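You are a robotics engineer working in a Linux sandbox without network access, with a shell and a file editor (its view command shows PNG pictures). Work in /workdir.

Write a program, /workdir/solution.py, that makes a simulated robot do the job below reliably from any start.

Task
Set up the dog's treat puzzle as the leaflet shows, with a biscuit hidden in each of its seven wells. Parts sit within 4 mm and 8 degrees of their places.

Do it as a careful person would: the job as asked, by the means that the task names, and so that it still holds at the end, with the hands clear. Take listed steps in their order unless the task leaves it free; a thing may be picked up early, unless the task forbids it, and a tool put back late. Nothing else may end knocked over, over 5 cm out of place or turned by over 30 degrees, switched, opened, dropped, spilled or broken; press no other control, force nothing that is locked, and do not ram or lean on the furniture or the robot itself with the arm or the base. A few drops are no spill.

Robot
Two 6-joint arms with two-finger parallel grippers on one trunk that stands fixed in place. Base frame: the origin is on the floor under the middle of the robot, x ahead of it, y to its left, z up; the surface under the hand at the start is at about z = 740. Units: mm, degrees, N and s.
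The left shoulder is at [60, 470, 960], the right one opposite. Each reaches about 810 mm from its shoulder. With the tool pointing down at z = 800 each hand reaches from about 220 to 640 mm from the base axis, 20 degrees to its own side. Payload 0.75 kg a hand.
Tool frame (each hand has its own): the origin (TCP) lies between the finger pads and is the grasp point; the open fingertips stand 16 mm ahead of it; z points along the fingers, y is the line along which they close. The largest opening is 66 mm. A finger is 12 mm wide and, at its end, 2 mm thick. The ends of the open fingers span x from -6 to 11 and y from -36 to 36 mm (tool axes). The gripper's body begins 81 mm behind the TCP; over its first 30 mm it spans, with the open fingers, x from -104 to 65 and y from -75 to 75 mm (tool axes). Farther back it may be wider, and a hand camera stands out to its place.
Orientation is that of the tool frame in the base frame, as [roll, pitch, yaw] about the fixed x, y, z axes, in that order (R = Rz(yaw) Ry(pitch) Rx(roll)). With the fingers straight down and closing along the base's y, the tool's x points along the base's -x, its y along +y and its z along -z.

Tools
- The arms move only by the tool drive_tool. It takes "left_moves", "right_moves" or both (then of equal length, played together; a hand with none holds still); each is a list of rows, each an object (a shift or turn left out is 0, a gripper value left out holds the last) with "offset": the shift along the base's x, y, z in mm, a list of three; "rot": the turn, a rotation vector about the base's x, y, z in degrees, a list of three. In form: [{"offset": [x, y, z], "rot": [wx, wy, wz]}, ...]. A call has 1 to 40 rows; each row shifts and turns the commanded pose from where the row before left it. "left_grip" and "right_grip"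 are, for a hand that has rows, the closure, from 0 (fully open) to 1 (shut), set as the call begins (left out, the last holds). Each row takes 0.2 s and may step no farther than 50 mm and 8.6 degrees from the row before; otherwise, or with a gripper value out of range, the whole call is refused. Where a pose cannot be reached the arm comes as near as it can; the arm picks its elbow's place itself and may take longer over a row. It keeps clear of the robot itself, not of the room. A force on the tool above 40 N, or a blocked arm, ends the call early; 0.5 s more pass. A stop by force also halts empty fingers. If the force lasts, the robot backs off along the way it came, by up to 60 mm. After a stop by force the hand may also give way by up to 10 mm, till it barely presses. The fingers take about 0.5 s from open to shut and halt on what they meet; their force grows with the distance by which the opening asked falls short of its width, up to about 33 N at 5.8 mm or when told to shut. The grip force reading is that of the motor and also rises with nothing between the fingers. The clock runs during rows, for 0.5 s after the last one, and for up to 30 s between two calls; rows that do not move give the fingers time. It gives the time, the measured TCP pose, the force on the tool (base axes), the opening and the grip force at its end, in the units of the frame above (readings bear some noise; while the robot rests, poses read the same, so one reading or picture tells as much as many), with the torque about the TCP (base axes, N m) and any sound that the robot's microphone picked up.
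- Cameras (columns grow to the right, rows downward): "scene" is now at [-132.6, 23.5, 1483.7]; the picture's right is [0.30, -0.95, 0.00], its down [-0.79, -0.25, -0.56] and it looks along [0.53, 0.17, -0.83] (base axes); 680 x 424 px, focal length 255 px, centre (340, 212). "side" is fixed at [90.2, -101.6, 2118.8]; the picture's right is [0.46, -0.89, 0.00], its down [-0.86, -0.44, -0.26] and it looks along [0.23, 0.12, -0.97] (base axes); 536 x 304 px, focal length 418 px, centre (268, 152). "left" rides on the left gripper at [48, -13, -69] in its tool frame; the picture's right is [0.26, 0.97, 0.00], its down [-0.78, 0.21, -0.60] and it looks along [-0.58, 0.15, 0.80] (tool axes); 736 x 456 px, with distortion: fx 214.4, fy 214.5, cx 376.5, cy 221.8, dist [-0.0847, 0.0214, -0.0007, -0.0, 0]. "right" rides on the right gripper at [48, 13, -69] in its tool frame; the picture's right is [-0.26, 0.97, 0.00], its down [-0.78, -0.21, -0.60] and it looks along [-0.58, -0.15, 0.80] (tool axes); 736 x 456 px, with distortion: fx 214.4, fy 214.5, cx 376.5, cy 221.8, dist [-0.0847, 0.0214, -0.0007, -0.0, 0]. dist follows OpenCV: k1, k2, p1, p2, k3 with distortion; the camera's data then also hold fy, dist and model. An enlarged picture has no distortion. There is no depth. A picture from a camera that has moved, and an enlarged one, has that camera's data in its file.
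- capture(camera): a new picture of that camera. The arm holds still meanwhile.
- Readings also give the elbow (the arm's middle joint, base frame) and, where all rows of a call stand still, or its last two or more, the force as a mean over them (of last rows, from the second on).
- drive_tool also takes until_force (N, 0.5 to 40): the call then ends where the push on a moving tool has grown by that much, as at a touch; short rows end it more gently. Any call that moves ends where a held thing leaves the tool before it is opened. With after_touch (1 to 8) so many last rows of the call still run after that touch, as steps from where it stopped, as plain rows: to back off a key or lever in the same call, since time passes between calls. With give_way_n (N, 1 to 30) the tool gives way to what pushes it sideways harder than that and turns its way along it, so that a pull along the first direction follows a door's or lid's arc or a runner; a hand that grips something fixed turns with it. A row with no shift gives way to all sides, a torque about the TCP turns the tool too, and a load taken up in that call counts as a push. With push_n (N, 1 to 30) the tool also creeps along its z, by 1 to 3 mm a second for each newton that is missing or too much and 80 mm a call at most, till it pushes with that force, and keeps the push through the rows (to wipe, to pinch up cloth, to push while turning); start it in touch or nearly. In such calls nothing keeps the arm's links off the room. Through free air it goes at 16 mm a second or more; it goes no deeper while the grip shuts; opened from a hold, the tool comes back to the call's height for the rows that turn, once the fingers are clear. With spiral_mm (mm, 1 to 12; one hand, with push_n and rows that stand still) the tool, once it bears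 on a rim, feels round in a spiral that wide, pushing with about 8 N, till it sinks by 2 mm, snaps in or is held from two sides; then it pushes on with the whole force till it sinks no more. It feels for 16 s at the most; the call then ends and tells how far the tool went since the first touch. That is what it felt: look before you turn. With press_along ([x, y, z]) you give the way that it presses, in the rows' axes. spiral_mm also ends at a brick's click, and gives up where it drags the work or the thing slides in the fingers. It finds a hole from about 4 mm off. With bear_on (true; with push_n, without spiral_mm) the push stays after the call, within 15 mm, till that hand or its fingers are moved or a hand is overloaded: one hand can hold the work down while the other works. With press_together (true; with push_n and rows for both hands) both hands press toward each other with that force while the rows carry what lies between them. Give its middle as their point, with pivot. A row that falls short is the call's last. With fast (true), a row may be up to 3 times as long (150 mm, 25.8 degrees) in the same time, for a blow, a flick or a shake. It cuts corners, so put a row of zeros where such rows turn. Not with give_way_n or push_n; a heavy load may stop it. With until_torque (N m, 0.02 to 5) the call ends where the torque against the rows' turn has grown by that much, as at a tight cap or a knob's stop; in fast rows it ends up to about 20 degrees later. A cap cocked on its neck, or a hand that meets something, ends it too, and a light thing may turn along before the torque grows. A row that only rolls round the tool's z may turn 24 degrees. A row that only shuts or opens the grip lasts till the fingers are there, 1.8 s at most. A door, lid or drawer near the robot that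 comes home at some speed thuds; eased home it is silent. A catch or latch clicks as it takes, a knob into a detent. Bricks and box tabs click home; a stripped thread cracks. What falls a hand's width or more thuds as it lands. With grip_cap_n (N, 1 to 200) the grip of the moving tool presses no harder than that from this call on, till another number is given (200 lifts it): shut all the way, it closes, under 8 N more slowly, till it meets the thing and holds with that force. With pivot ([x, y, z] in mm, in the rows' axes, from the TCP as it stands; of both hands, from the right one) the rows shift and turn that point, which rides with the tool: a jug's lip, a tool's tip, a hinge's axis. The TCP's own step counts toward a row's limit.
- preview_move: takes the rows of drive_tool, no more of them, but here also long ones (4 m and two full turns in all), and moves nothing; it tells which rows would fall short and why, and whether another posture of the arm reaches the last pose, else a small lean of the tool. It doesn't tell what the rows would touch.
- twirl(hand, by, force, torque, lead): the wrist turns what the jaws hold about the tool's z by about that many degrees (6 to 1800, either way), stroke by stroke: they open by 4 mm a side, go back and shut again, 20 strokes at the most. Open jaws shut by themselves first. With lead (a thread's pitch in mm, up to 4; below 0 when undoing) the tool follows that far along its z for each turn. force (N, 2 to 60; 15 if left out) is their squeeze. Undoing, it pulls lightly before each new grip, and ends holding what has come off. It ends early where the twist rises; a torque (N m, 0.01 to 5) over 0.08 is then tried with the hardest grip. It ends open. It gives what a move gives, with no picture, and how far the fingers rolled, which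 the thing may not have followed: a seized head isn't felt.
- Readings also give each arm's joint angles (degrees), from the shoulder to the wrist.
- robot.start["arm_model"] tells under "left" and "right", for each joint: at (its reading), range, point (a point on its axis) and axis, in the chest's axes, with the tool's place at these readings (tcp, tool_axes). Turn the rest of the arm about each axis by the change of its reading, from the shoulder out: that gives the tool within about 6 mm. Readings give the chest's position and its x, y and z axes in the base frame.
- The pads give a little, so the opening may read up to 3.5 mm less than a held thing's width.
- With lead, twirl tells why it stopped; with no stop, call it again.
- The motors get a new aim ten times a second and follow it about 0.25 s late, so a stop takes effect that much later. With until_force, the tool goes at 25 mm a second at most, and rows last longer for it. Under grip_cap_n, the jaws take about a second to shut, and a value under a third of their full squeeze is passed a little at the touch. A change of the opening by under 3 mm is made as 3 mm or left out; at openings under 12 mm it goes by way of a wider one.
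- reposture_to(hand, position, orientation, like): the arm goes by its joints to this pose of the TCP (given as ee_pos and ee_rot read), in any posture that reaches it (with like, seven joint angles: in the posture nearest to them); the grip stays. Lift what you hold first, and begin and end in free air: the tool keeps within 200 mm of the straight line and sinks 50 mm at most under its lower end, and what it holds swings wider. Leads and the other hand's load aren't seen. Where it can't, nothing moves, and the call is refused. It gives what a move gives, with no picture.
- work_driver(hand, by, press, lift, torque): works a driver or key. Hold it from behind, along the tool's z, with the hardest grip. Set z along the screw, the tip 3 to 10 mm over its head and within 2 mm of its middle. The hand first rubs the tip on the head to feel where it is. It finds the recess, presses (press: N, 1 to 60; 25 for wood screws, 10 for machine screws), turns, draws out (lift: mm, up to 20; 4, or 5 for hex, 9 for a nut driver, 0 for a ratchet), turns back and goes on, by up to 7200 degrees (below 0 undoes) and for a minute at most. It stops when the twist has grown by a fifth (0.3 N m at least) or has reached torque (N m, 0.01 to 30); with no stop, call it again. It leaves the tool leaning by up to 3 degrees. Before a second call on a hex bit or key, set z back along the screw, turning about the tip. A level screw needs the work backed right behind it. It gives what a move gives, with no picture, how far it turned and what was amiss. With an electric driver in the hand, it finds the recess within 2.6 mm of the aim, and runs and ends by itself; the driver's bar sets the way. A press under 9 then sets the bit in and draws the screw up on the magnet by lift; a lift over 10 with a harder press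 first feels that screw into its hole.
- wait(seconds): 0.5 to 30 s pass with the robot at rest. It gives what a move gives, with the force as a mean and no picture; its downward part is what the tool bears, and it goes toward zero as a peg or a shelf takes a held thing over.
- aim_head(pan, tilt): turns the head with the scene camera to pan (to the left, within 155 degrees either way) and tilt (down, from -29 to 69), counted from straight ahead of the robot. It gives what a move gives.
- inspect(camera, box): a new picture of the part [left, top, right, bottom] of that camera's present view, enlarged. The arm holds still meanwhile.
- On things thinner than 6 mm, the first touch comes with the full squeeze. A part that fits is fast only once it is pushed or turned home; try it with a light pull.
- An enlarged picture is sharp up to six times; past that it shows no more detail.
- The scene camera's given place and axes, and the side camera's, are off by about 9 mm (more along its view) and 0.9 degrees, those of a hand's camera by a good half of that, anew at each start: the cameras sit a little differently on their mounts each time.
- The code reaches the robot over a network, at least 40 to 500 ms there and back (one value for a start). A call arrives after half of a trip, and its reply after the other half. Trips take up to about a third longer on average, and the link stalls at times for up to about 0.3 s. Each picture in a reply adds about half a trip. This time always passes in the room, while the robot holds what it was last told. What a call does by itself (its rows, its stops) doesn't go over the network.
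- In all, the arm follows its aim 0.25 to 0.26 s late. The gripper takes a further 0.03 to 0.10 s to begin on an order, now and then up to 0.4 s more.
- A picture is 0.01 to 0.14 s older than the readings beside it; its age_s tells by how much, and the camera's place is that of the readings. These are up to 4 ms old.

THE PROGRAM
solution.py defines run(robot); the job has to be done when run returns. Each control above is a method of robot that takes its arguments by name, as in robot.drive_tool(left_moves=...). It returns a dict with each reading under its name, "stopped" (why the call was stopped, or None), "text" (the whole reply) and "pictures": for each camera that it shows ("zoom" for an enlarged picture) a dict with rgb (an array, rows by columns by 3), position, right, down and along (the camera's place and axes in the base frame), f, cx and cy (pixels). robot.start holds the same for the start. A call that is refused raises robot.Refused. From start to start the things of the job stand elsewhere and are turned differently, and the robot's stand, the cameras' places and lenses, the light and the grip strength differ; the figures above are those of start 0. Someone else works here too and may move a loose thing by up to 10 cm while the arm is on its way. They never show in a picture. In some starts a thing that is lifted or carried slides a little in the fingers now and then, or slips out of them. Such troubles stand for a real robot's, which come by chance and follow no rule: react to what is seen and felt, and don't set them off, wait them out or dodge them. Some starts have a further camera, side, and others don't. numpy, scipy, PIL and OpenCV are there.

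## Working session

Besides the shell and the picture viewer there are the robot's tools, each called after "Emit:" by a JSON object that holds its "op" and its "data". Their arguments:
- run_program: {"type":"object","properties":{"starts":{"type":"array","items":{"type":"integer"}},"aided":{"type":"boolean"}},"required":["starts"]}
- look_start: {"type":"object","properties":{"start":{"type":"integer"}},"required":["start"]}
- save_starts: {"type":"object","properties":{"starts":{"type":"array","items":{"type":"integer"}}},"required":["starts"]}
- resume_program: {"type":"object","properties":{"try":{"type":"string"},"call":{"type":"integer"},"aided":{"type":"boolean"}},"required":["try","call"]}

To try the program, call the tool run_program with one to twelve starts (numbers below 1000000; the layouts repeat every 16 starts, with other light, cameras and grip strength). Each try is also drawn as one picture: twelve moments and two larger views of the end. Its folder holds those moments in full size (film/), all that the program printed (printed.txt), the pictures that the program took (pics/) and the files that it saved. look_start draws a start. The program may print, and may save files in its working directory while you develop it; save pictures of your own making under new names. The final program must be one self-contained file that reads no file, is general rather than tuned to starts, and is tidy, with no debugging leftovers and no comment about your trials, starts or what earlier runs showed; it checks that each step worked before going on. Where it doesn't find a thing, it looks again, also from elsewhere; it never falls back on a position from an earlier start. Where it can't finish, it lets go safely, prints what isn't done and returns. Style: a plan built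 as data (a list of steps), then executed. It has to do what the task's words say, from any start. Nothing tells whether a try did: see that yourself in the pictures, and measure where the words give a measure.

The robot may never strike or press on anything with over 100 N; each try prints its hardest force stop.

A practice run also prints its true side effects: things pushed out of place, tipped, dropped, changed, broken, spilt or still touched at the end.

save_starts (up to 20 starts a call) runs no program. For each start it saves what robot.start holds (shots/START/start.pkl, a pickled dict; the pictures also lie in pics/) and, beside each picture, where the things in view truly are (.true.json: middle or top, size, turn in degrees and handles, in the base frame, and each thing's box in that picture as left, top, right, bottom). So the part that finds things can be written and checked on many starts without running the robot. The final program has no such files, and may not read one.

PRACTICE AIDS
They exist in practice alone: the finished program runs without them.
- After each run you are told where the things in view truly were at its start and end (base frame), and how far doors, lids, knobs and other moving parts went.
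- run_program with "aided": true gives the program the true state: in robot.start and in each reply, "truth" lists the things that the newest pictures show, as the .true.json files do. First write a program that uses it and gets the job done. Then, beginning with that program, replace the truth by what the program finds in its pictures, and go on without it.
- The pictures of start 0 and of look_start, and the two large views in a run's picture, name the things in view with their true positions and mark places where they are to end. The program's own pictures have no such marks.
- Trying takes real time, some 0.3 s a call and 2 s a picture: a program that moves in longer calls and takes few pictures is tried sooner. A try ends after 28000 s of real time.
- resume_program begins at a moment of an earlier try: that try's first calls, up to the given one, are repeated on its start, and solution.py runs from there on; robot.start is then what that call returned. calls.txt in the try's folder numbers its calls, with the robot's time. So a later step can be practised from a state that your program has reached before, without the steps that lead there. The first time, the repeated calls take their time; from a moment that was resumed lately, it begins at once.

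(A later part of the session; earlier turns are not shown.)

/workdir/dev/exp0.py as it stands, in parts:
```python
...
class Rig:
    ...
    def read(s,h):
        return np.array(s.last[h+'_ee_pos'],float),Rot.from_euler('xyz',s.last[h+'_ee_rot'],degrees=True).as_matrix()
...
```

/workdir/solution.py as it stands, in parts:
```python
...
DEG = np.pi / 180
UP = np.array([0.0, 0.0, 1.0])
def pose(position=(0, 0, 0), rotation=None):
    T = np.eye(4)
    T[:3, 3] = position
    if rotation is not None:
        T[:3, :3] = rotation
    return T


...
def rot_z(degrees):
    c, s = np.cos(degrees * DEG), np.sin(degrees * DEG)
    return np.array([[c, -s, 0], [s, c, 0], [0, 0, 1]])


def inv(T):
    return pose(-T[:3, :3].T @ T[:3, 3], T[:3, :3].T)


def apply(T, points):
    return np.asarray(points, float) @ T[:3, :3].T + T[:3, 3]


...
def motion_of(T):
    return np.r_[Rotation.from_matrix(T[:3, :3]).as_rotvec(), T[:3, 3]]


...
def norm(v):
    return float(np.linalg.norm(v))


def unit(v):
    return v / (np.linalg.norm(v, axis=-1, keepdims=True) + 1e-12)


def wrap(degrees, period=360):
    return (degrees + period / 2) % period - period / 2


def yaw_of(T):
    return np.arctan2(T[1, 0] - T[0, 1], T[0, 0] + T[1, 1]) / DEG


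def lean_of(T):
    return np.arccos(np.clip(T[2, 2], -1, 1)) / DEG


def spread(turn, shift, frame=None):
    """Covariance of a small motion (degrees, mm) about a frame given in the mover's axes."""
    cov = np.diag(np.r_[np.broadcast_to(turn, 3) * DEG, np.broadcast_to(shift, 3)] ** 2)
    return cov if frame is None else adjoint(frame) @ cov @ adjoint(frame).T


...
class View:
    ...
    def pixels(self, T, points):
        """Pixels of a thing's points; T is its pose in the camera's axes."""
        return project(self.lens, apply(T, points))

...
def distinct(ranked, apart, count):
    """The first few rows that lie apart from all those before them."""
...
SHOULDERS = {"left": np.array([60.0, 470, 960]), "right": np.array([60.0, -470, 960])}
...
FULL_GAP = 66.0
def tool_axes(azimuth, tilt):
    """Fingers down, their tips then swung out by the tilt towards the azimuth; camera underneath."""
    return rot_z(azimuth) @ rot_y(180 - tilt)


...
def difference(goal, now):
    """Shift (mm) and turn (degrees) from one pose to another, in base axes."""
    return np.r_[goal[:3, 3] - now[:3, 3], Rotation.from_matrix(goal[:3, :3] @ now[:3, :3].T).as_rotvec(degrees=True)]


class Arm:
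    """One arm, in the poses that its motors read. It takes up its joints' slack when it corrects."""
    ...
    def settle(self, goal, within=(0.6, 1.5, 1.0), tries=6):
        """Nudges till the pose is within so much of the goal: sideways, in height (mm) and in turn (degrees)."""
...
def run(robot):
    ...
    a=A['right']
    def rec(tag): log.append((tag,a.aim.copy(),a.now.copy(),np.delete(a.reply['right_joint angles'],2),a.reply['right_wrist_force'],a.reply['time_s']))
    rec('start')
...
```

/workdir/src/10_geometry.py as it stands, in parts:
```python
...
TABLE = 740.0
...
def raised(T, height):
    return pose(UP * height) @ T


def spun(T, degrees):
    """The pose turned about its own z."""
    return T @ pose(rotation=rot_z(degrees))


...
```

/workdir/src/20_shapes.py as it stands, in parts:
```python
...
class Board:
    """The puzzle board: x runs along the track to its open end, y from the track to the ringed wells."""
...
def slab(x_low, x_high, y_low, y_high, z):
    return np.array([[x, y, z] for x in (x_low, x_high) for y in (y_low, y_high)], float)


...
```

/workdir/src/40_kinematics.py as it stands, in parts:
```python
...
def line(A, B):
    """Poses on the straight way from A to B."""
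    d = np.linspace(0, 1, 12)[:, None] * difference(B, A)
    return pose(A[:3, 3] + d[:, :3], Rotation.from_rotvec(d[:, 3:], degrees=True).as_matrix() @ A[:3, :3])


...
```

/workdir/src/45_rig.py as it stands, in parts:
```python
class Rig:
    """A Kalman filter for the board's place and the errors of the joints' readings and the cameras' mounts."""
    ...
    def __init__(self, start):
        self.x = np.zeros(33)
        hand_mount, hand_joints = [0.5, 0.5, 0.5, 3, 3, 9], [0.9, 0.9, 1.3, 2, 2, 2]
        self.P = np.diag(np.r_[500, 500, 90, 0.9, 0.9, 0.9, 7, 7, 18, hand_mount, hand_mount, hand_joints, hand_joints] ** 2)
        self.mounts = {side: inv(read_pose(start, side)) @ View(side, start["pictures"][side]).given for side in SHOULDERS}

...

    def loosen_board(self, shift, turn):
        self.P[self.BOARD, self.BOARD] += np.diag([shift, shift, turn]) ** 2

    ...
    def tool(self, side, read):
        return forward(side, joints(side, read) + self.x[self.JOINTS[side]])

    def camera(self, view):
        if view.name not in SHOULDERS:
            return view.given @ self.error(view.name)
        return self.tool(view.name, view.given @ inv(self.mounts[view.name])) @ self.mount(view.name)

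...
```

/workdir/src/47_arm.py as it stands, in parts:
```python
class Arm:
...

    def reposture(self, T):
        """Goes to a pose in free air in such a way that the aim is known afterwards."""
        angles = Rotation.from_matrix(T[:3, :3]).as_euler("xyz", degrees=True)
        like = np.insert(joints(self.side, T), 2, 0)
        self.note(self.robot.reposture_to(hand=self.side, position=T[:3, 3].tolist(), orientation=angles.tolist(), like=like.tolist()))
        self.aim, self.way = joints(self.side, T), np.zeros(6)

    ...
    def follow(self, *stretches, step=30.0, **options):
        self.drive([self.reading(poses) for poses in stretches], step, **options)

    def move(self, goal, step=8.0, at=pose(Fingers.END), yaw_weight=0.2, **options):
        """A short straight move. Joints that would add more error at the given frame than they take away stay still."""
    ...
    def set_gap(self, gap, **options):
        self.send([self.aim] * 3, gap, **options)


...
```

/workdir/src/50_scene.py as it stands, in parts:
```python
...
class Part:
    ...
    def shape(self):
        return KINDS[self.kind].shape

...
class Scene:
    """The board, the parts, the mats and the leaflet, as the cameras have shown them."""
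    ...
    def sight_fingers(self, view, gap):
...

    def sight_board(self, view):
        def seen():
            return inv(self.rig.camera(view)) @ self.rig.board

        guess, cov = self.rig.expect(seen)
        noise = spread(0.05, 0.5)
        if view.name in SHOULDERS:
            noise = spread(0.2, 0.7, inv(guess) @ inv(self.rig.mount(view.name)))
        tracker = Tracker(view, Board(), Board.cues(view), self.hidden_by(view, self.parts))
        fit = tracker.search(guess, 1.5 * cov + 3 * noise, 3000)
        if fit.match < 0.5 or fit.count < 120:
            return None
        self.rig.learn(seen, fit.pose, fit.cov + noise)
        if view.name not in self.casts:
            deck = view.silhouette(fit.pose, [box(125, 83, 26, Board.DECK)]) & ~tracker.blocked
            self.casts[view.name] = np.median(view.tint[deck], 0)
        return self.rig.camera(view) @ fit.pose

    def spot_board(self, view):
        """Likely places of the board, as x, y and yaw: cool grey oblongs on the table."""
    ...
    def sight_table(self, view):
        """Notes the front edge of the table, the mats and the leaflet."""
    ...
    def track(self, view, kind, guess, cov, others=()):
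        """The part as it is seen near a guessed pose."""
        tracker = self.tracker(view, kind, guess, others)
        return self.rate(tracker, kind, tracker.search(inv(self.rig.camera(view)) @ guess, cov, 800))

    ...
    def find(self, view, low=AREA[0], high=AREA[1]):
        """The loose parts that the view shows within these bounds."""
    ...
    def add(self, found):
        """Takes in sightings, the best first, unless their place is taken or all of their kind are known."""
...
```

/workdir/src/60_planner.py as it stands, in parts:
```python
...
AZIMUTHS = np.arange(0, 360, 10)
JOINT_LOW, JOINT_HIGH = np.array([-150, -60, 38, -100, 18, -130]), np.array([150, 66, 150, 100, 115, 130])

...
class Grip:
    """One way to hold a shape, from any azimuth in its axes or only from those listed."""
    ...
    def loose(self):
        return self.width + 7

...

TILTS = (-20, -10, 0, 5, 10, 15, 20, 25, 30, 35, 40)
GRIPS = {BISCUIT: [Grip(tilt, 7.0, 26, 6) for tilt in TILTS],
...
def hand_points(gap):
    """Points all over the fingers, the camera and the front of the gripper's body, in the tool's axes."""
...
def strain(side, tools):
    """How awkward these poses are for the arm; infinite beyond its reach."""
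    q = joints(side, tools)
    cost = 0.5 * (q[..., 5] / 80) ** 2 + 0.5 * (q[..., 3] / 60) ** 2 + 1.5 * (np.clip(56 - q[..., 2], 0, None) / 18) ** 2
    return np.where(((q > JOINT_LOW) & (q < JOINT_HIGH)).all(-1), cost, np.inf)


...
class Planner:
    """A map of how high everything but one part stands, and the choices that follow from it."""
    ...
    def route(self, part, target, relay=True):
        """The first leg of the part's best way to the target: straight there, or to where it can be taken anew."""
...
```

```bash
cd /workdir && python3 - <<'E'
p='/workdir/src/60_planner.py'; s=open(p).read()
s=s.replace("np.array([-150, -60, 38, -100, 18, -130])","np.array([-150, -60, 32, -100, 15, -130])").replace("30, 35, 40)","30, 35, 40, 45)")
s=s.replace("1.5 * (np.clip(56 - q[..., 2], 0, None) / 18) ** 2","1.5 * (np.clip(56 - q[..., 2], 0, None) / 16) ** 3")
open(p,'w').write(s)
E
cat > src/70_job.py <<'E'

# ---------------------------------------------------------------- the job


@dataclass
class Step:
    action: str     # the name of the Job's method that does it
    kind: str
    place: tuple    # on the board

    @property
    def seat(self):
        return pose((*self.place, Board.WELL_FLOOR if self.kind == "biscuit" else Board.DECK))


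def leaflet_plan():
    steps = [Step("put", "biscuit", well) for well in sorted(Board.TRACK_WELLS + Board.RING_WELLS)]
    for colour, x in (("blue", -81.0), ("red", -27.5), ("yellow", 25.8)):
        steps += [Step("put", colour, Board.ENTRY), Step("slide", colour, (x, Board.TRACK_Y))]
    steps.append(Step("put", "bone", Board.ENTRY))
    return steps + [Step("put", colour, well) for colour, well in zip(("green", "orange", "orange", "green"), Board.RING_WELLS)]


class GivingUp(Exception):
    """The job cannot be finished."""


def aligned(shape, T, like):
    """Of the poses in which the shape looks the same, the one turned most like another."""
    turn = wrap(yaw_of(inv(T) @ like))
    return spun(T, turn - wrap(turn, shape.period) if shape.period else turn)


class Job:
    PARKS = {side: pose((260, 520 * sign, 1020), tool_axes(0, 0)) for side, sign in (("left", 1), ("right", -1))}

    def __init__(self, robot):
        self.robot, self.rig = robot, Rig(robot.start)
        self.scene = Scene(self.rig)
        self.arms = {side: Arm(robot, self.rig, side) for side in SHOULDERS}
        self.out = None     # the arm that is not parked

    # -- looking

    def look(self, arm):
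        view = self.scene.view(arm.side, self.robot.capture(camera=arm.side)["pictures"][arm.side], arm.gap)
        arm.read = view.given @ inv(self.rig.mounts[arm.side])
        return view

    def wide_view(self):
        return self.scene.view("scene", self.robot.capture(camera="scene")["pictures"]["scene"])

    def zoom(self, wide, low, high):
        """An enlarged view of that part of the table, within the head's wide view."""
        corners = wide.pixels(inv(self.rig.camera(wide)), slab(low[0], high[0], low[1], high[1], TABLE + 20))
        half = np.minimum((np.ptp(corners, axis=0) / wide.size).max(), 1) * wide.size / 2
        middle = np.clip((corners.min(0) + corners.max(0)) / 2, half, wide.size - half)
        reply = self.robot.inspect(camera="scene", box=np.r_[middle - half, middle + half].astype(int).tolist())
        return self.scene.view("scene", reply["pictures"]["zoom"])

    def find_board(self):
        for pan, tilt in ((0, 50), (25, 55), (-25, 55), (0, 38)):
            self.robot.aim_head(pan=pan, tilt=tilt)
            wide = self.wide_view()
            for place in self.scene.spot_board(wide):
                view = self.zoom(wide, place[:2] - 190, place[:2] + 190)
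                self.rig.suppose_board(*place)
                if self.scene.sight_board(view) is not None:
                    return
        raise GivingUp("the board was not found")

    def survey(self, columns=3, rows=1):
        """Finds the loose parts anew from the head, tile by tile."""
        self.park()
        self.robot.aim_head(pan=0, tilt=50)
        wide = self.wide_view()
        self.scene.sight_table(wide)
        xs, ys = np.linspace(self.scene.front, self.scene.front + 520, rows + 1), np.linspace(-690, 690, columns + 1)
        found = []
        for low, high in zip(itertools.product(xs[:-1], ys[:-1]), itertools.product(xs[1:], ys[1:])):
            found += self.scene.find(self.zoom(wide, low, high), np.subtract(low, 30), np.add(high, 30))
        self.scene.loose = []
        self.scene.add(found)

    def calibrate(self, arm):
        """Learns the errors of an arm's readings from views of the board."""
        to_board = self.rig.board[:2, 3] - SHOULDERS[arm.side][:2]
        radial = np.arctan2(to_board[1], to_board[0]) / DEG
        for turn, tilt, reach in ((0, 0, 550), (50, 0, 565), (-50, 0, 565), (0, 28, 640)):
            place = SHOULDERS[arm.side][:2] + unit(to_board) * min(reach, norm(to_board) - 30)
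            self.travel(arm, pose((*place, TABLE + 125), tool_axes(radial + turn, tilt)), FULL_GAP)
            view = self.look(arm)
            self.scene.sight_fingers(view, arm.gap)
            self.scene.sight_board(view)

    def prepare(self):
        for side, arm in self.arms.items():
            self.scene.sight_fingers(self.scene.view(side, self.robot.start["pictures"][side]), arm.gap)
            arm.reposture(self.PARKS[side])
        self.find_board()
        self.survey()
        for side in ("right", "left"):
            self.calibrate(self.arms[side])

    # -- moving

    def park(self):
        if self.out is not None:
            self.travel(self.out, self.PARKS[self.out.side])
        self.out = None

    def travel(self, arm, goal, gap=None, load=None):
        if self.out is not arm:
            self.park()
        self.out = arm
        points = hand_points(round(max(arm.gap, gap or 0)))
        if load is not None:
            points = np.vstack([points, apply(inv(arm.tool) @ load.pose, distinct(np.vstack(load.shape.solids), 6, 99))])
        way = Planner(self.scene, load).way(arm.side, arm.tool, goal, points)
        arm.follow(*way, step=40 if load is None else 28, gap=gap)

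    # -- taking a part

    def refind(self, arm, part):
        """Looks for the part where it was and then farther round; its neighbours are noted anew too."""
        view, centre = self.look(arm), part.centre[:2]
        for reach in (60, 150):
            found = self.scene.find(view, centre - reach, centre + reach)
            if self.scene.update(found, part):
                return True
        self.scene.loose.remove(part)
        return False

    def take(self, part, leg, target):
        """Grips the part. Gives the leg that it is held for, or None if it has to be planned anew."""
        arm = self.arms[leg.side]
        self.travel(arm, raised(part.pose @ leg.grip.tool(leg.azimuth), max(55 - leg.grip.height, 40)), leg.grip.wide)
        if not self.refind(arm, part):
            return None
        leg = Planner(self.scene, part).route(part, target)
        if leg.side != arm.side or not np.isfinite(leg.cost):
            return None
        grip, hold = leg.grip, leg.grip.tool(leg.azimuth)
        self.travel(arm, part.pose @ raised(hold, part.shape.height - grip.height + 9), grip.wide)
        others = [other for other in self.scene.parts if other is not part]
        seen = self.scene.track(self.look(arm), part.kind, part.pose, spread((1, 1, 3 if part.shape.period else 0.01), (4, 4, 1.5)), others)
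        if seen.score < 0.4:
            return None
        part.pose = seen.pose
        arm.settle(part.pose @ raised(hold, part.shape.height - grip.height + 6), 2.5)
        arm.move(part.pose @ hold)
        arm.settle(part.pose @ hold, 1.3, tries=2)
        arm.set_gap(0, grip_cap_n=grip.force)
        if not -5.5 < arm.gap - grip.width < 4:
            arm.set_gap(grip.wide)
            return None
        part.pose = arm.tool @ inv(hold)
        return leg

    # -- leaving it

    def sight_load(self, arm, part, held, doubt):
        """The part's pose in the hand and the board's pose, from one picture."""
        view = self.look(arm)
        part.pose = arm.tool @ held
        board = self.scene.sight_board(view)
        cov = spread(np.multiply(doubt, (2, 2, 2 if part.shape.period else 0.005)), doubt, pose(inv(held)[:3, 3]))
        seen = self.scene.track(view, part.kind, arm.tool @ held, cov)
        if seen.score > 0.35:
            held, part.pose = inv(arm.tool) @ seen.pose, seen.pose
        return held, self.rig.board if board is None else board

    def let_go(self, arm, part, held, grip):
        part.pose = arm.tool @ held
        arm.set_gap(grip.loose)
        arm.follow(line(arm.tool, raised(arm.tool, part.shape.height - grip.height + 25)), step=12)

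    def set_down(self, arm, part, leg):
        held = inv(arm.tool) @ part.pose
        self.travel(arm, raised(leg.target, 15) @ inv(held), load=part)
        held, _ = self.sight_load(arm, part, held, 2.0)
        arm.move(raised(leg.target, 4) @ inv(held))
        arm.move(leg.target @ inv(held), free=False)
        self.let_go(arm, part, held, leg.grip)

    def fit(self, arm, part, leg):
        """Lowers the part into its seat and leaves it there."""
        held, seat = inv(arm.tool) @ part.pose, inv(self.rig.board) @ leg.target
        rim, within, yaw_weight = {BISCUIT: (Board.DECK + 1, 0.8, 0.1), CUP: (Board.RING, 0.9, 0.1)}.get(part.shape, (Board.LIP, 0.55, 0.5))

        def at(height):
            return raised(board @ seat, height - seat[2, 3]) @ inv(held)

        board = self.rig.board
        self.travel(arm, at(Board.LIP + 12), load=part)
        held, board = self.sight_load(arm, part, held, 2.5)
        arm.move(at(rim + 5))
        held, board = self.sight_load(arm, part, held, 0.7)
        arm.settle(at(rim + 2.5), within, at=held, yaw_weight=yaw_weight)
        lowest = apply(at(0), hand_points(round(arm.gap)))[:, 2].min() - TABLE
        arm.move(at(max(seat[2, 3], Board.DECK + 1 - lowest)), step=4, at=held, yaw_weight=yaw_weight, free=False)
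        self.sight_load(arm, part, held, 1.5)
        self.let_go(arm, part, held, leg.grip)

    def check(self, arm, part, seat):
        """Looks at a part that was left on the board; gives how far it is from its seat, or None if it is not seen."""
        view = self.look(arm)
        part.pose = self.rig.board @ seat
        self.rig.loosen_board(0.5, 0.15)
        board = self.scene.sight_board(view)
        board = self.rig.board if board is None else board
        seen = self.scene.track(view, part.kind, board @ seat, spread((4, 4, 2 if part.shape.period else 0.01), 2.5), self.scene.fitted)
        part.pose = seen.pose
        return inv(board) @ seen.pose if seen.score > 0.35 else None

    # -- the steps

    def put(self, step):
        for _ in range(8):
            parts = [part for part in self.scene.loose if part.kind == step.kind]
            if not parts:
                self.survey(5, 2)
                continue
            target = self.rig.board @ raised(step.seat, 11 if step.kind == "biscuit" else 0)
            leg, part = min(((Planner(self.scene, part).route(part, target), part) for part in parts), key=lambda pair: pair[0].cost)
            if not np.isfinite(leg.cost):
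                raise GivingUp(f"the {step.kind} part is out of reach")
            leg = self.take(part, leg, target)
            if leg is None:
                continue
            arm = self.arms[leg.side]
            if not leg.final:
                self.set_down(arm, part, leg)
                continue
            leg.target[2, 3] = TABLE + step.seat[2, 3]
            self.fit(arm, part, leg)
            found = self.check(arm, part, step.seat)
            if found is not None and norm(found[:2, 3] - step.place) < 4 and found[2, 3] < step.seat[2, 3] + 3:
                self.scene.loose.remove(part)
                self.scene.placed.append((step.kind, pose((*found[:2, 3], step.seat[2, 3]), rot_z(yaw_of(found)))))
                return
            raise GivingUp("not seated")
        raise GivingUp(f"the {step.kind} part could not be put in its place")

    def slide(self, step):
        """Pushes the cover's knob along the track with the inside of one finger."""
        gap, hold_height = 30, 15
        for _ in range(5):
            kind, now = self.scene.placed[-1]
            way = step.place[0] - now[0, 3]
            if abs(way) < 1.4:
                return
            part = Part(kind, self.rig.board @ now)
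            self.scene.placed.pop()
            self.scene.loose.append(part)
            planner, options = Planner(self.scene, part), []
            stops = now[0, 3] + way * np.linspace(0, 1, 9)
            for side, tilt, azimuth in itertools.product(SHOULDERS, TILTS, range(50, 131, 10)):
                hold = Grip(tilt, hold_height, 20, 0).tool(azimuth)
                costs = planner.costs(side, self.rig.board @ pose(np.c_[stops, np.tile(now[1:3, 3], (9, 1))]) @ hold, gap)
                costs = np.maximum.accumulate(costs) + (tilt / 25) ** 2 + ((azimuth - 90) / 35) ** 2
                costs += np.r_[np.inf, np.linspace(9, 3, 7), 0] + 0.3 * (self.arms[side] is not self.out)
                options.append((costs.min(), side, hold, azimuth, stops[costs.argmin()]))
            cost, side, hold, azimuth, stop = min(options, key=lambda option: option[0])
            arm = self.arms[side]
            self.travel(arm, raised(part.pose @ hold, 24), gap)
            board = self.scene.sight_board(self.look(arm))
            board = self.rig.board if board is None else board
            start = pose((now[0, 3], Board.TRACK_Y, Board.DECK))
            play = np.sign(way) * (gap - 20) / 2
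            end = pose((stop, Board.TRACK_Y, Board.DECK)) @ pose(play * rot_z(azimuth - 90)[:, 0]) @ hold
            arm.settle(board @ raised(start, 17) @ hold, 1.5)
            arm.move(board @ start @ hold)
            if abs(stop - now[0, 3]) > 20:
                arm.follow(line(arm.tool, board @ pose((-np.sign(way) * 7, 0, 0)) @ end), step=10, free=False)
            arm.move(board @ end, step=4, free=False)
            arm.move(board @ pose((stop, Board.TRACK_Y, Board.DECK)) @ hold)
            arm.follow(line(arm.tool, raised(arm.tool, 35)), step=12)
            found = self.check(arm, part, pose((stop, Board.TRACK_Y, Board.DECK)))
            if found is None:
                raise GivingUp("lost in the track")
            self.scene.loose.remove(part)
            self.scene.placed.append((kind, pose((*found[:2, 3], Board.DECK), rot_z(yaw_of(found)))))
        raise GivingUp(f"the {step.kind} cover could not be slid to its place")


def run(robot):
    job, steps = Job(robot), leaflet_plan()
    try:
        job.prepare()
        while steps:
            getattr(job, steps[0].action)(steps[0])
            steps.pop(0)
    except (GivingUp, Interrupted) as trouble:
        print(f"Stopped: {trouble}. Not done:", ", ".join(f"{step.action} {step.kind}" for step in steps))
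    job.park()
E
python3 - <<'E'
p='/workdir/src/45_rig.py'; s=open(p).read()
s=s.replace('''    def loosen_board(''','''    def suppose_board(self, x, y, yaw):
        self.x[self.BOARD], self.P[self.BOARD, self.BOARD] = (x, y, yaw), np.diag([10.0, 10.0, 5.0]) ** 2

    def loosen_board(''')
open(p,'w').write(s)
p='/workdir/src/50_scene.py'; s=open(p).read()
s=s.rstrip('\n')+'''

    def update(self, found, wanted):
        """Takes in sightings from nearby. Tells whether the wanted part was among them."""
        stale = list(self.loose)
        for reach in (25, 130):
            for part in sorted(found, key=lambda part: -part.score):
                like = [old for old in stale if old.kind == part.kind and norm(old.centre - part.centre) < reach]
                if like and (reach == 25 or wanted in like):
                    old = min(like, key=lambda old: norm(old.centre - part.centre)) if reach == 25 else wanted
                    if old is wanted or part.score > 0.6:
                        old.pose, old.score = part.pose, part.score
                    stale.remove(old)
                    found = [other for other in found if norm(other.centre - part.centre) > 15]
        self.add([part for part in found if part.score > 0.6])
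        return wanted not in stale
'''
open(p,'w').write(s)
E
cat > dev/hook.py <<'E'


# ================================================================ DEV HOOK
import pickle, time, copy, os, traceback
np.set_printoptions(precision=1, suppress=True, linewidth=200)
DEV = dict(calls=0, truth=None, events=[], ctl=[], t=0.0, file=None)
def _log(*a):
    if DEV['file'] is None: DEV['file'] = open('dev.txt', 'w')
    print(f"[{DEV['calls']}]", *a, file=DEV['file'], flush=True)
class _Robot:
    def __init__(self, robot):
        self._r, self.start, self.Refused = robot, robot.start, robot.Refused
    def __getattr__(self, name):
        f = getattr(self._r, name)
        def call(**kw):
            DEV['calls'] += 1
            r = f(**kw)
            if r.get('truth'): DEV['truth'] = r['truth']
            DEV['t'] = r.get('time_s', DEV['t']); DEV['reply'] = r
            if r.get('stopped') or 'reach' in r['text'] or 'sound' in r['text'].lower() or 'heard' in r['text'].lower(): _log('REPLY', name, r.get('stopped'), r['text'][:400].replace('\n', ' | '))
            return r
        return call
def _kind(t): return [k for k in ('biscuit', 'blue', 'red', 'yellow', 'bone', 'green', 'orange', 'board', '') if k in t['name']][0]
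def _true(scene, part):
    tr = DEV['truth'] or []
    b = [t for t in tr if _kind(t) == 'board']
    if b: DEV['B'] = pose(b[0]['centre'][:2] + [740], rot_z(b[0]['yaw']))
    c = [t for t in tr if _kind(t) == part.kind]
    if not c or 'B' not in DEV: return ''
    mine = apply(inv(scene.rig.board) @ part.pose, UP * part.shape.height / 2)
    t = min(c, key=lambda t: norm(apply(inv(DEV['B']), t['centre']) - mine))
    return f"true {apply(inv(DEV['B']), t['centre']) - UP * part.shape.height / 2} tilt {t['tilt']}" + (f" yaw {wrap(t['yaw'] - yaw_of(DEV['B']), 180):.0f}" if part.shape.period else '')
def _desc(scene, part):
    T = inv(scene.rig.board) @ part.pose
    return f"{part.kind} {part.score:.2f} at {T[:3, 3]} lean {lean_of(T):.1f} yaw {wrap(yaw_of(T), 180):.1f}"
def _wrap(cls, name):
    def deco(g):
        f = getattr(cls, name)
        setattr(cls, name, lambda self, *a, **k: g(f, self, *a, **k))
    return deco
@_wrap(Scene, 'view')
def _(f, self, *a, **k):
    v = f(self, *a, **k); v.call = DEV['calls']; return v
@_wrap(Scene, 'track')
def _(f, self, view, *a, **k):
    p = f(self, view, *a, **k); _log('  track', _desc(self, p), _true(self, p))
    DEV['events'].append((view.call, view.name, p.kind, inv(self.rig.camera(view)) @ p.pose, p.score)); return p
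@_wrap(Scene, 'find')
def _(f, self, view, *a, **k):
    F = f(self, view, *a, **k)
    for p in F:
        DEV['events'].append((view.call, view.name, p.kind, inv(self.rig.camera(view)) @ p.pose, p.score))
        if view.name != 'scene': _log('  found', _desc(self, p), _true(self, p))
    return F
@_wrap(Scene, 'sight_board')
def _(f, self, view, *a, **k):
    before = inv(self.rig.camera(view)) @ self.rig.board
    B = f(self, view, *a, **k)
    if B is None: _log('  board NOT SEEN')
    else:
        T = inv(self.rig.camera(view)) @ B; DEV['events'].append((view.call, view.name, 'board', T, 1))
        _log('  board off', motion_of(inv(before) @ T) / np.repeat([DEG, 1], 3), 'rest', motion_of(inv(self.rig.board) @ B) / np.repeat([DEG, 1], 3))
    return B
@_wrap(Job, 'look')
def _(f, self, arm):
    r = arm.read; v = f(self, arm); d = difference(arm.read, r)
    if norm(d[:3]) > 0.4: _log('  crept', d)
    return v
@_wrap(Arm, 'move')
def _(f, self, goal, *a, **k):
    d0 = difference(goal, self.tool); f(self, goal, *a, **k)
    _log('  move', self.side, d0, '->', difference(self.tool, goal), 'F', np.array(DEV['reply'][self.side + '_wrist_force']))
@_wrap(Arm, 'follow')
def _(f, self, *s, **k):
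    f(self, *s, **k); _log('  follow', self.side, s[-1][-1][:3, 3], '->', difference(self.tool, s[-1][-1]), 'q', self.q.round())
@_wrap(Arm, 'drive')
def _(f, self, s, *a, **k):
    before = (self.q, self.aim.copy(), self.way.copy(), self.trim.copy()); f(self, s, *a, **k)
    DEV['ctl'].append((DEV['calls'], self.side, *before, s[-1][-1], self.q, self.aim.copy(), self.way.copy(), k.get('free', True), len(s)))
@_wrap(Arm, 'set_gap')
def _(f, self, gap, **k):
    t = self.tool; f(self, gap, **k); _log('  gap', gap, '->', self.gap, 'force', DEV['reply'][self.side + '_gripper_force'], 'moved', difference(self.tool, t)[:3])
@_wrap(Arm, 'reposture')
def _(f, self, T):
    f(self, T); _log('reposture', self.aim - self.q, DEV['reply']['text'][:200].replace('\n', ' | '))
@_wrap(Job, 'take')
def _(f, self, part, leg, *a):
    _log('TAKE', _desc(self.scene, part), leg.side, 'tilt', leg.grip.tilt, f'cost {leg.cost:.1f}', 'final', leg.final); r = f(self, part, leg, *a)
    _log('TOOK', r and (r.side, r.grip.tilt, r.azimuth, round(r.cost, 1), r.final)); return r
@_wrap(Job, 'survey')
def _(f, self, *a):
    f(self, *a); _log('SURVEY', len(self.scene.loose), 'front', self.scene.front, [(p.kind[:3], round(float(p.score), 2)) for p in self.scene.loose])
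def _state(job):
    return dict(rig=job.rig.__dict__, scene={k: v for k, v in job.scene.__dict__.items() if k not in ('rig', 'loose')}, loose=[(p.kind, p.pose, p.score) for p in job.scene.loose],
                arms={s: {k: v for k, v in a.__dict__.items() if k not in ('robot', 'rig')} for s, a in job.arms.items()}, out=job.out and job.out.side, calls=DEV['calls'])
def _stepper(name):
    @_wrap(Job, name)
    def _(f, self, step):
        DEV['n'] = DEV.get('n', -1) + 1
        pickle.dump((DEV['n'], _state(self)), open(f"state{DEV['calls']}.pkl", 'wb'))
        _log('STEP', DEV['n'], step, f"t {DEV['t']:.0f} cpu {time.process_time():.0f} real {time.time() - DEV['t0']:.0f}"); return f(self, step)
_stepper('put'); _stepper('slide')
_run = run
def run(robot):
    DEV['t0'] = time.time()
    if RESUME:
        n, st = pickle.load(open(RESUME, 'rb')); DEV['n'], DEV['calls'] = n - 1, st['calls']
        def init(self, robot):
            self.robot, self.rig = robot, Rig.__new__(Rig); self.rig.__dict__.update(st['rig']); self.scene = Scene(self.rig); self.scene.__dict__.update(st['scene'])
            self.scene.loose = [Part(*p) for p in st['loose']]; self.arms = {s: Arm(robot, self.rig, s) if s + '_ee_pos' in robot.start else Arm.__new__(Arm) for s in SHOULDERS}
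            for s, a in self.arms.items(): a.__dict__.update(st['arms'][s], robot=robot, rig=self.rig)
            self.out = st['out'] and self.arms[st['out']]
        Job.__init__, Job.prepare = init, lambda self: None
        plan = leaflet_plan()[n:]; globals()['leaflet_plan'] = lambda: plan
    if PICK is not None:
        plan2 = [s for i, s in enumerate(leaflet_plan()) if i in PICK]; globals()['leaflet_plan'] = lambda: plan2
    try: _run(_Robot(robot))
    except Exception: _log(traceback.format_exc()); print(traceback.format_exc()[-600:])
    _log('END', f"t {DEV['t']:.0f} cpu {time.process_time():.0f} real {time.time() - DEV['t0']:.0f}")
    pickle.dump((DEV['events'], DEV['ctl']), open('events.pkl', 'wb'))
E
cat > build.sh <<'E'
#!/bin/bash
# build.sh final | build.sh dev [PICK] [RESUME]
cd /workdir
cat src/*.py > solution.py
if [ "$1" != final ]; then printf '\nPICK = %s\nRESUME = %s\n' "${2:-None}" "${3:-None}" >> solution.py; cat ${EXTRA:-} dev/hook.py >> solution.py; fi
python3 -c "import ast;ast.parse(open('/workdir/solution.py').read())"
E
chmod +x build.sh; ./build.sh dev "(0,1,7,8,14)"
```

```text
(no output)
```

Emit:
{"op": "run_program", "data": {"starts": [9], "aided": true}}

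```text
start 9: the program ran to its end; ended at 305 s after 132 calls; force stops 0; side effects: none; picture: runs/008_start9/film.png
truly, at the start (base frame, mm): dog puzzle board middle [450.0, -10.0, 759.0], turned -90.0 degrees; round dog biscuit middle [311.0, -122.0, 747.0], turned 156.0 degrees; round dog biscuit middle [491.0, -265.0, 754.0], turned 147.0 degrees; round dog biscuit middle [612.0, -189.0, 747.0], turned -6.0 degrees; round dog biscuit middle [284.0, -252.0, 747.0], turned -63.0 degrees; round dog biscuit middle [404.0, -291.0, 754.0], turned 90.0 degrees; round dog biscuit middle [431.0, -342.0, 754.0], turned 72.0 degrees; round dog biscuit middle [576.0, -71.0, 747.0], turned -153.0 degrees; blue sliding cover middle [421.0, 189.0, 760.0], turned -88.0 degrees; red sliding cover middle [457.0, 390.0, 753.0], turned 14.0 degrees; yellow sliding cover middle [315.0, -56.0, 753.0], turned -6.0 degrees; bone stop block middle [337.0, 425.0, 754.0], turned 86.0 degrees; green hiding cup middle [528.0, 320.0, 769.0], turned 102.0 degrees; orange hiding cup middle [276.0, 252.0, 768.0], turned 169.0 degrees; orange hiding cup middle [572.0, -460.0, 762.0], turned 26.0 degrees; green hiding cup middle [707.0, -286.0, 762.0], turned -21.0 degrees
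truly, at the end (base frame, mm): dog puzzle board middle [450.0, -10.0, 759.0], turned -90.0 degrees; round dog biscuit middle [496.0, 87.0, 757.0], turned -173.0 degrees; round dog biscuit middle [491.0, -265.0, 754.0], turned 147.0 degrees; round dog biscuit middle [612.0, -189.0, 747.0], turned -6.0 degrees; round dog biscuit middle [284.0, -252.0, 747.0], turned -63.0 degrees; round dog biscuit middle [404.0, -291.0, 754.0], turned 90.0 degrees; round dog biscuit middle [406.0, 70.0, 757.0], turned 175.0 degrees; round dog biscuit middle [576.0, -71.0, 747.0], turned -153.0 degrees; blue sliding cover middle [408.0, 71.0, 781.0], turned -90.0 degrees; red sliding cover middle [457.0, 390.0, 753.0], turned 14.0 degrees; yellow sliding cover middle [315.0, -56.0, 753.0], turned -6.0 degrees; bone stop block middle [337.0, 425.0, 754.0], turned 86.0 degrees; green hiding cup middle [497.0, 87.0, 790.0], turned 82.0 degrees; orange hiding cup middle [276.0, 252.0, 768.0], turned 169.0 degrees; orange hiding cup middle [572.0, -460.0, 762.0], turned 26.0 degrees; green hiding cup middle [707.0, -286.0, 762.0], turned -21.0 degrees
```

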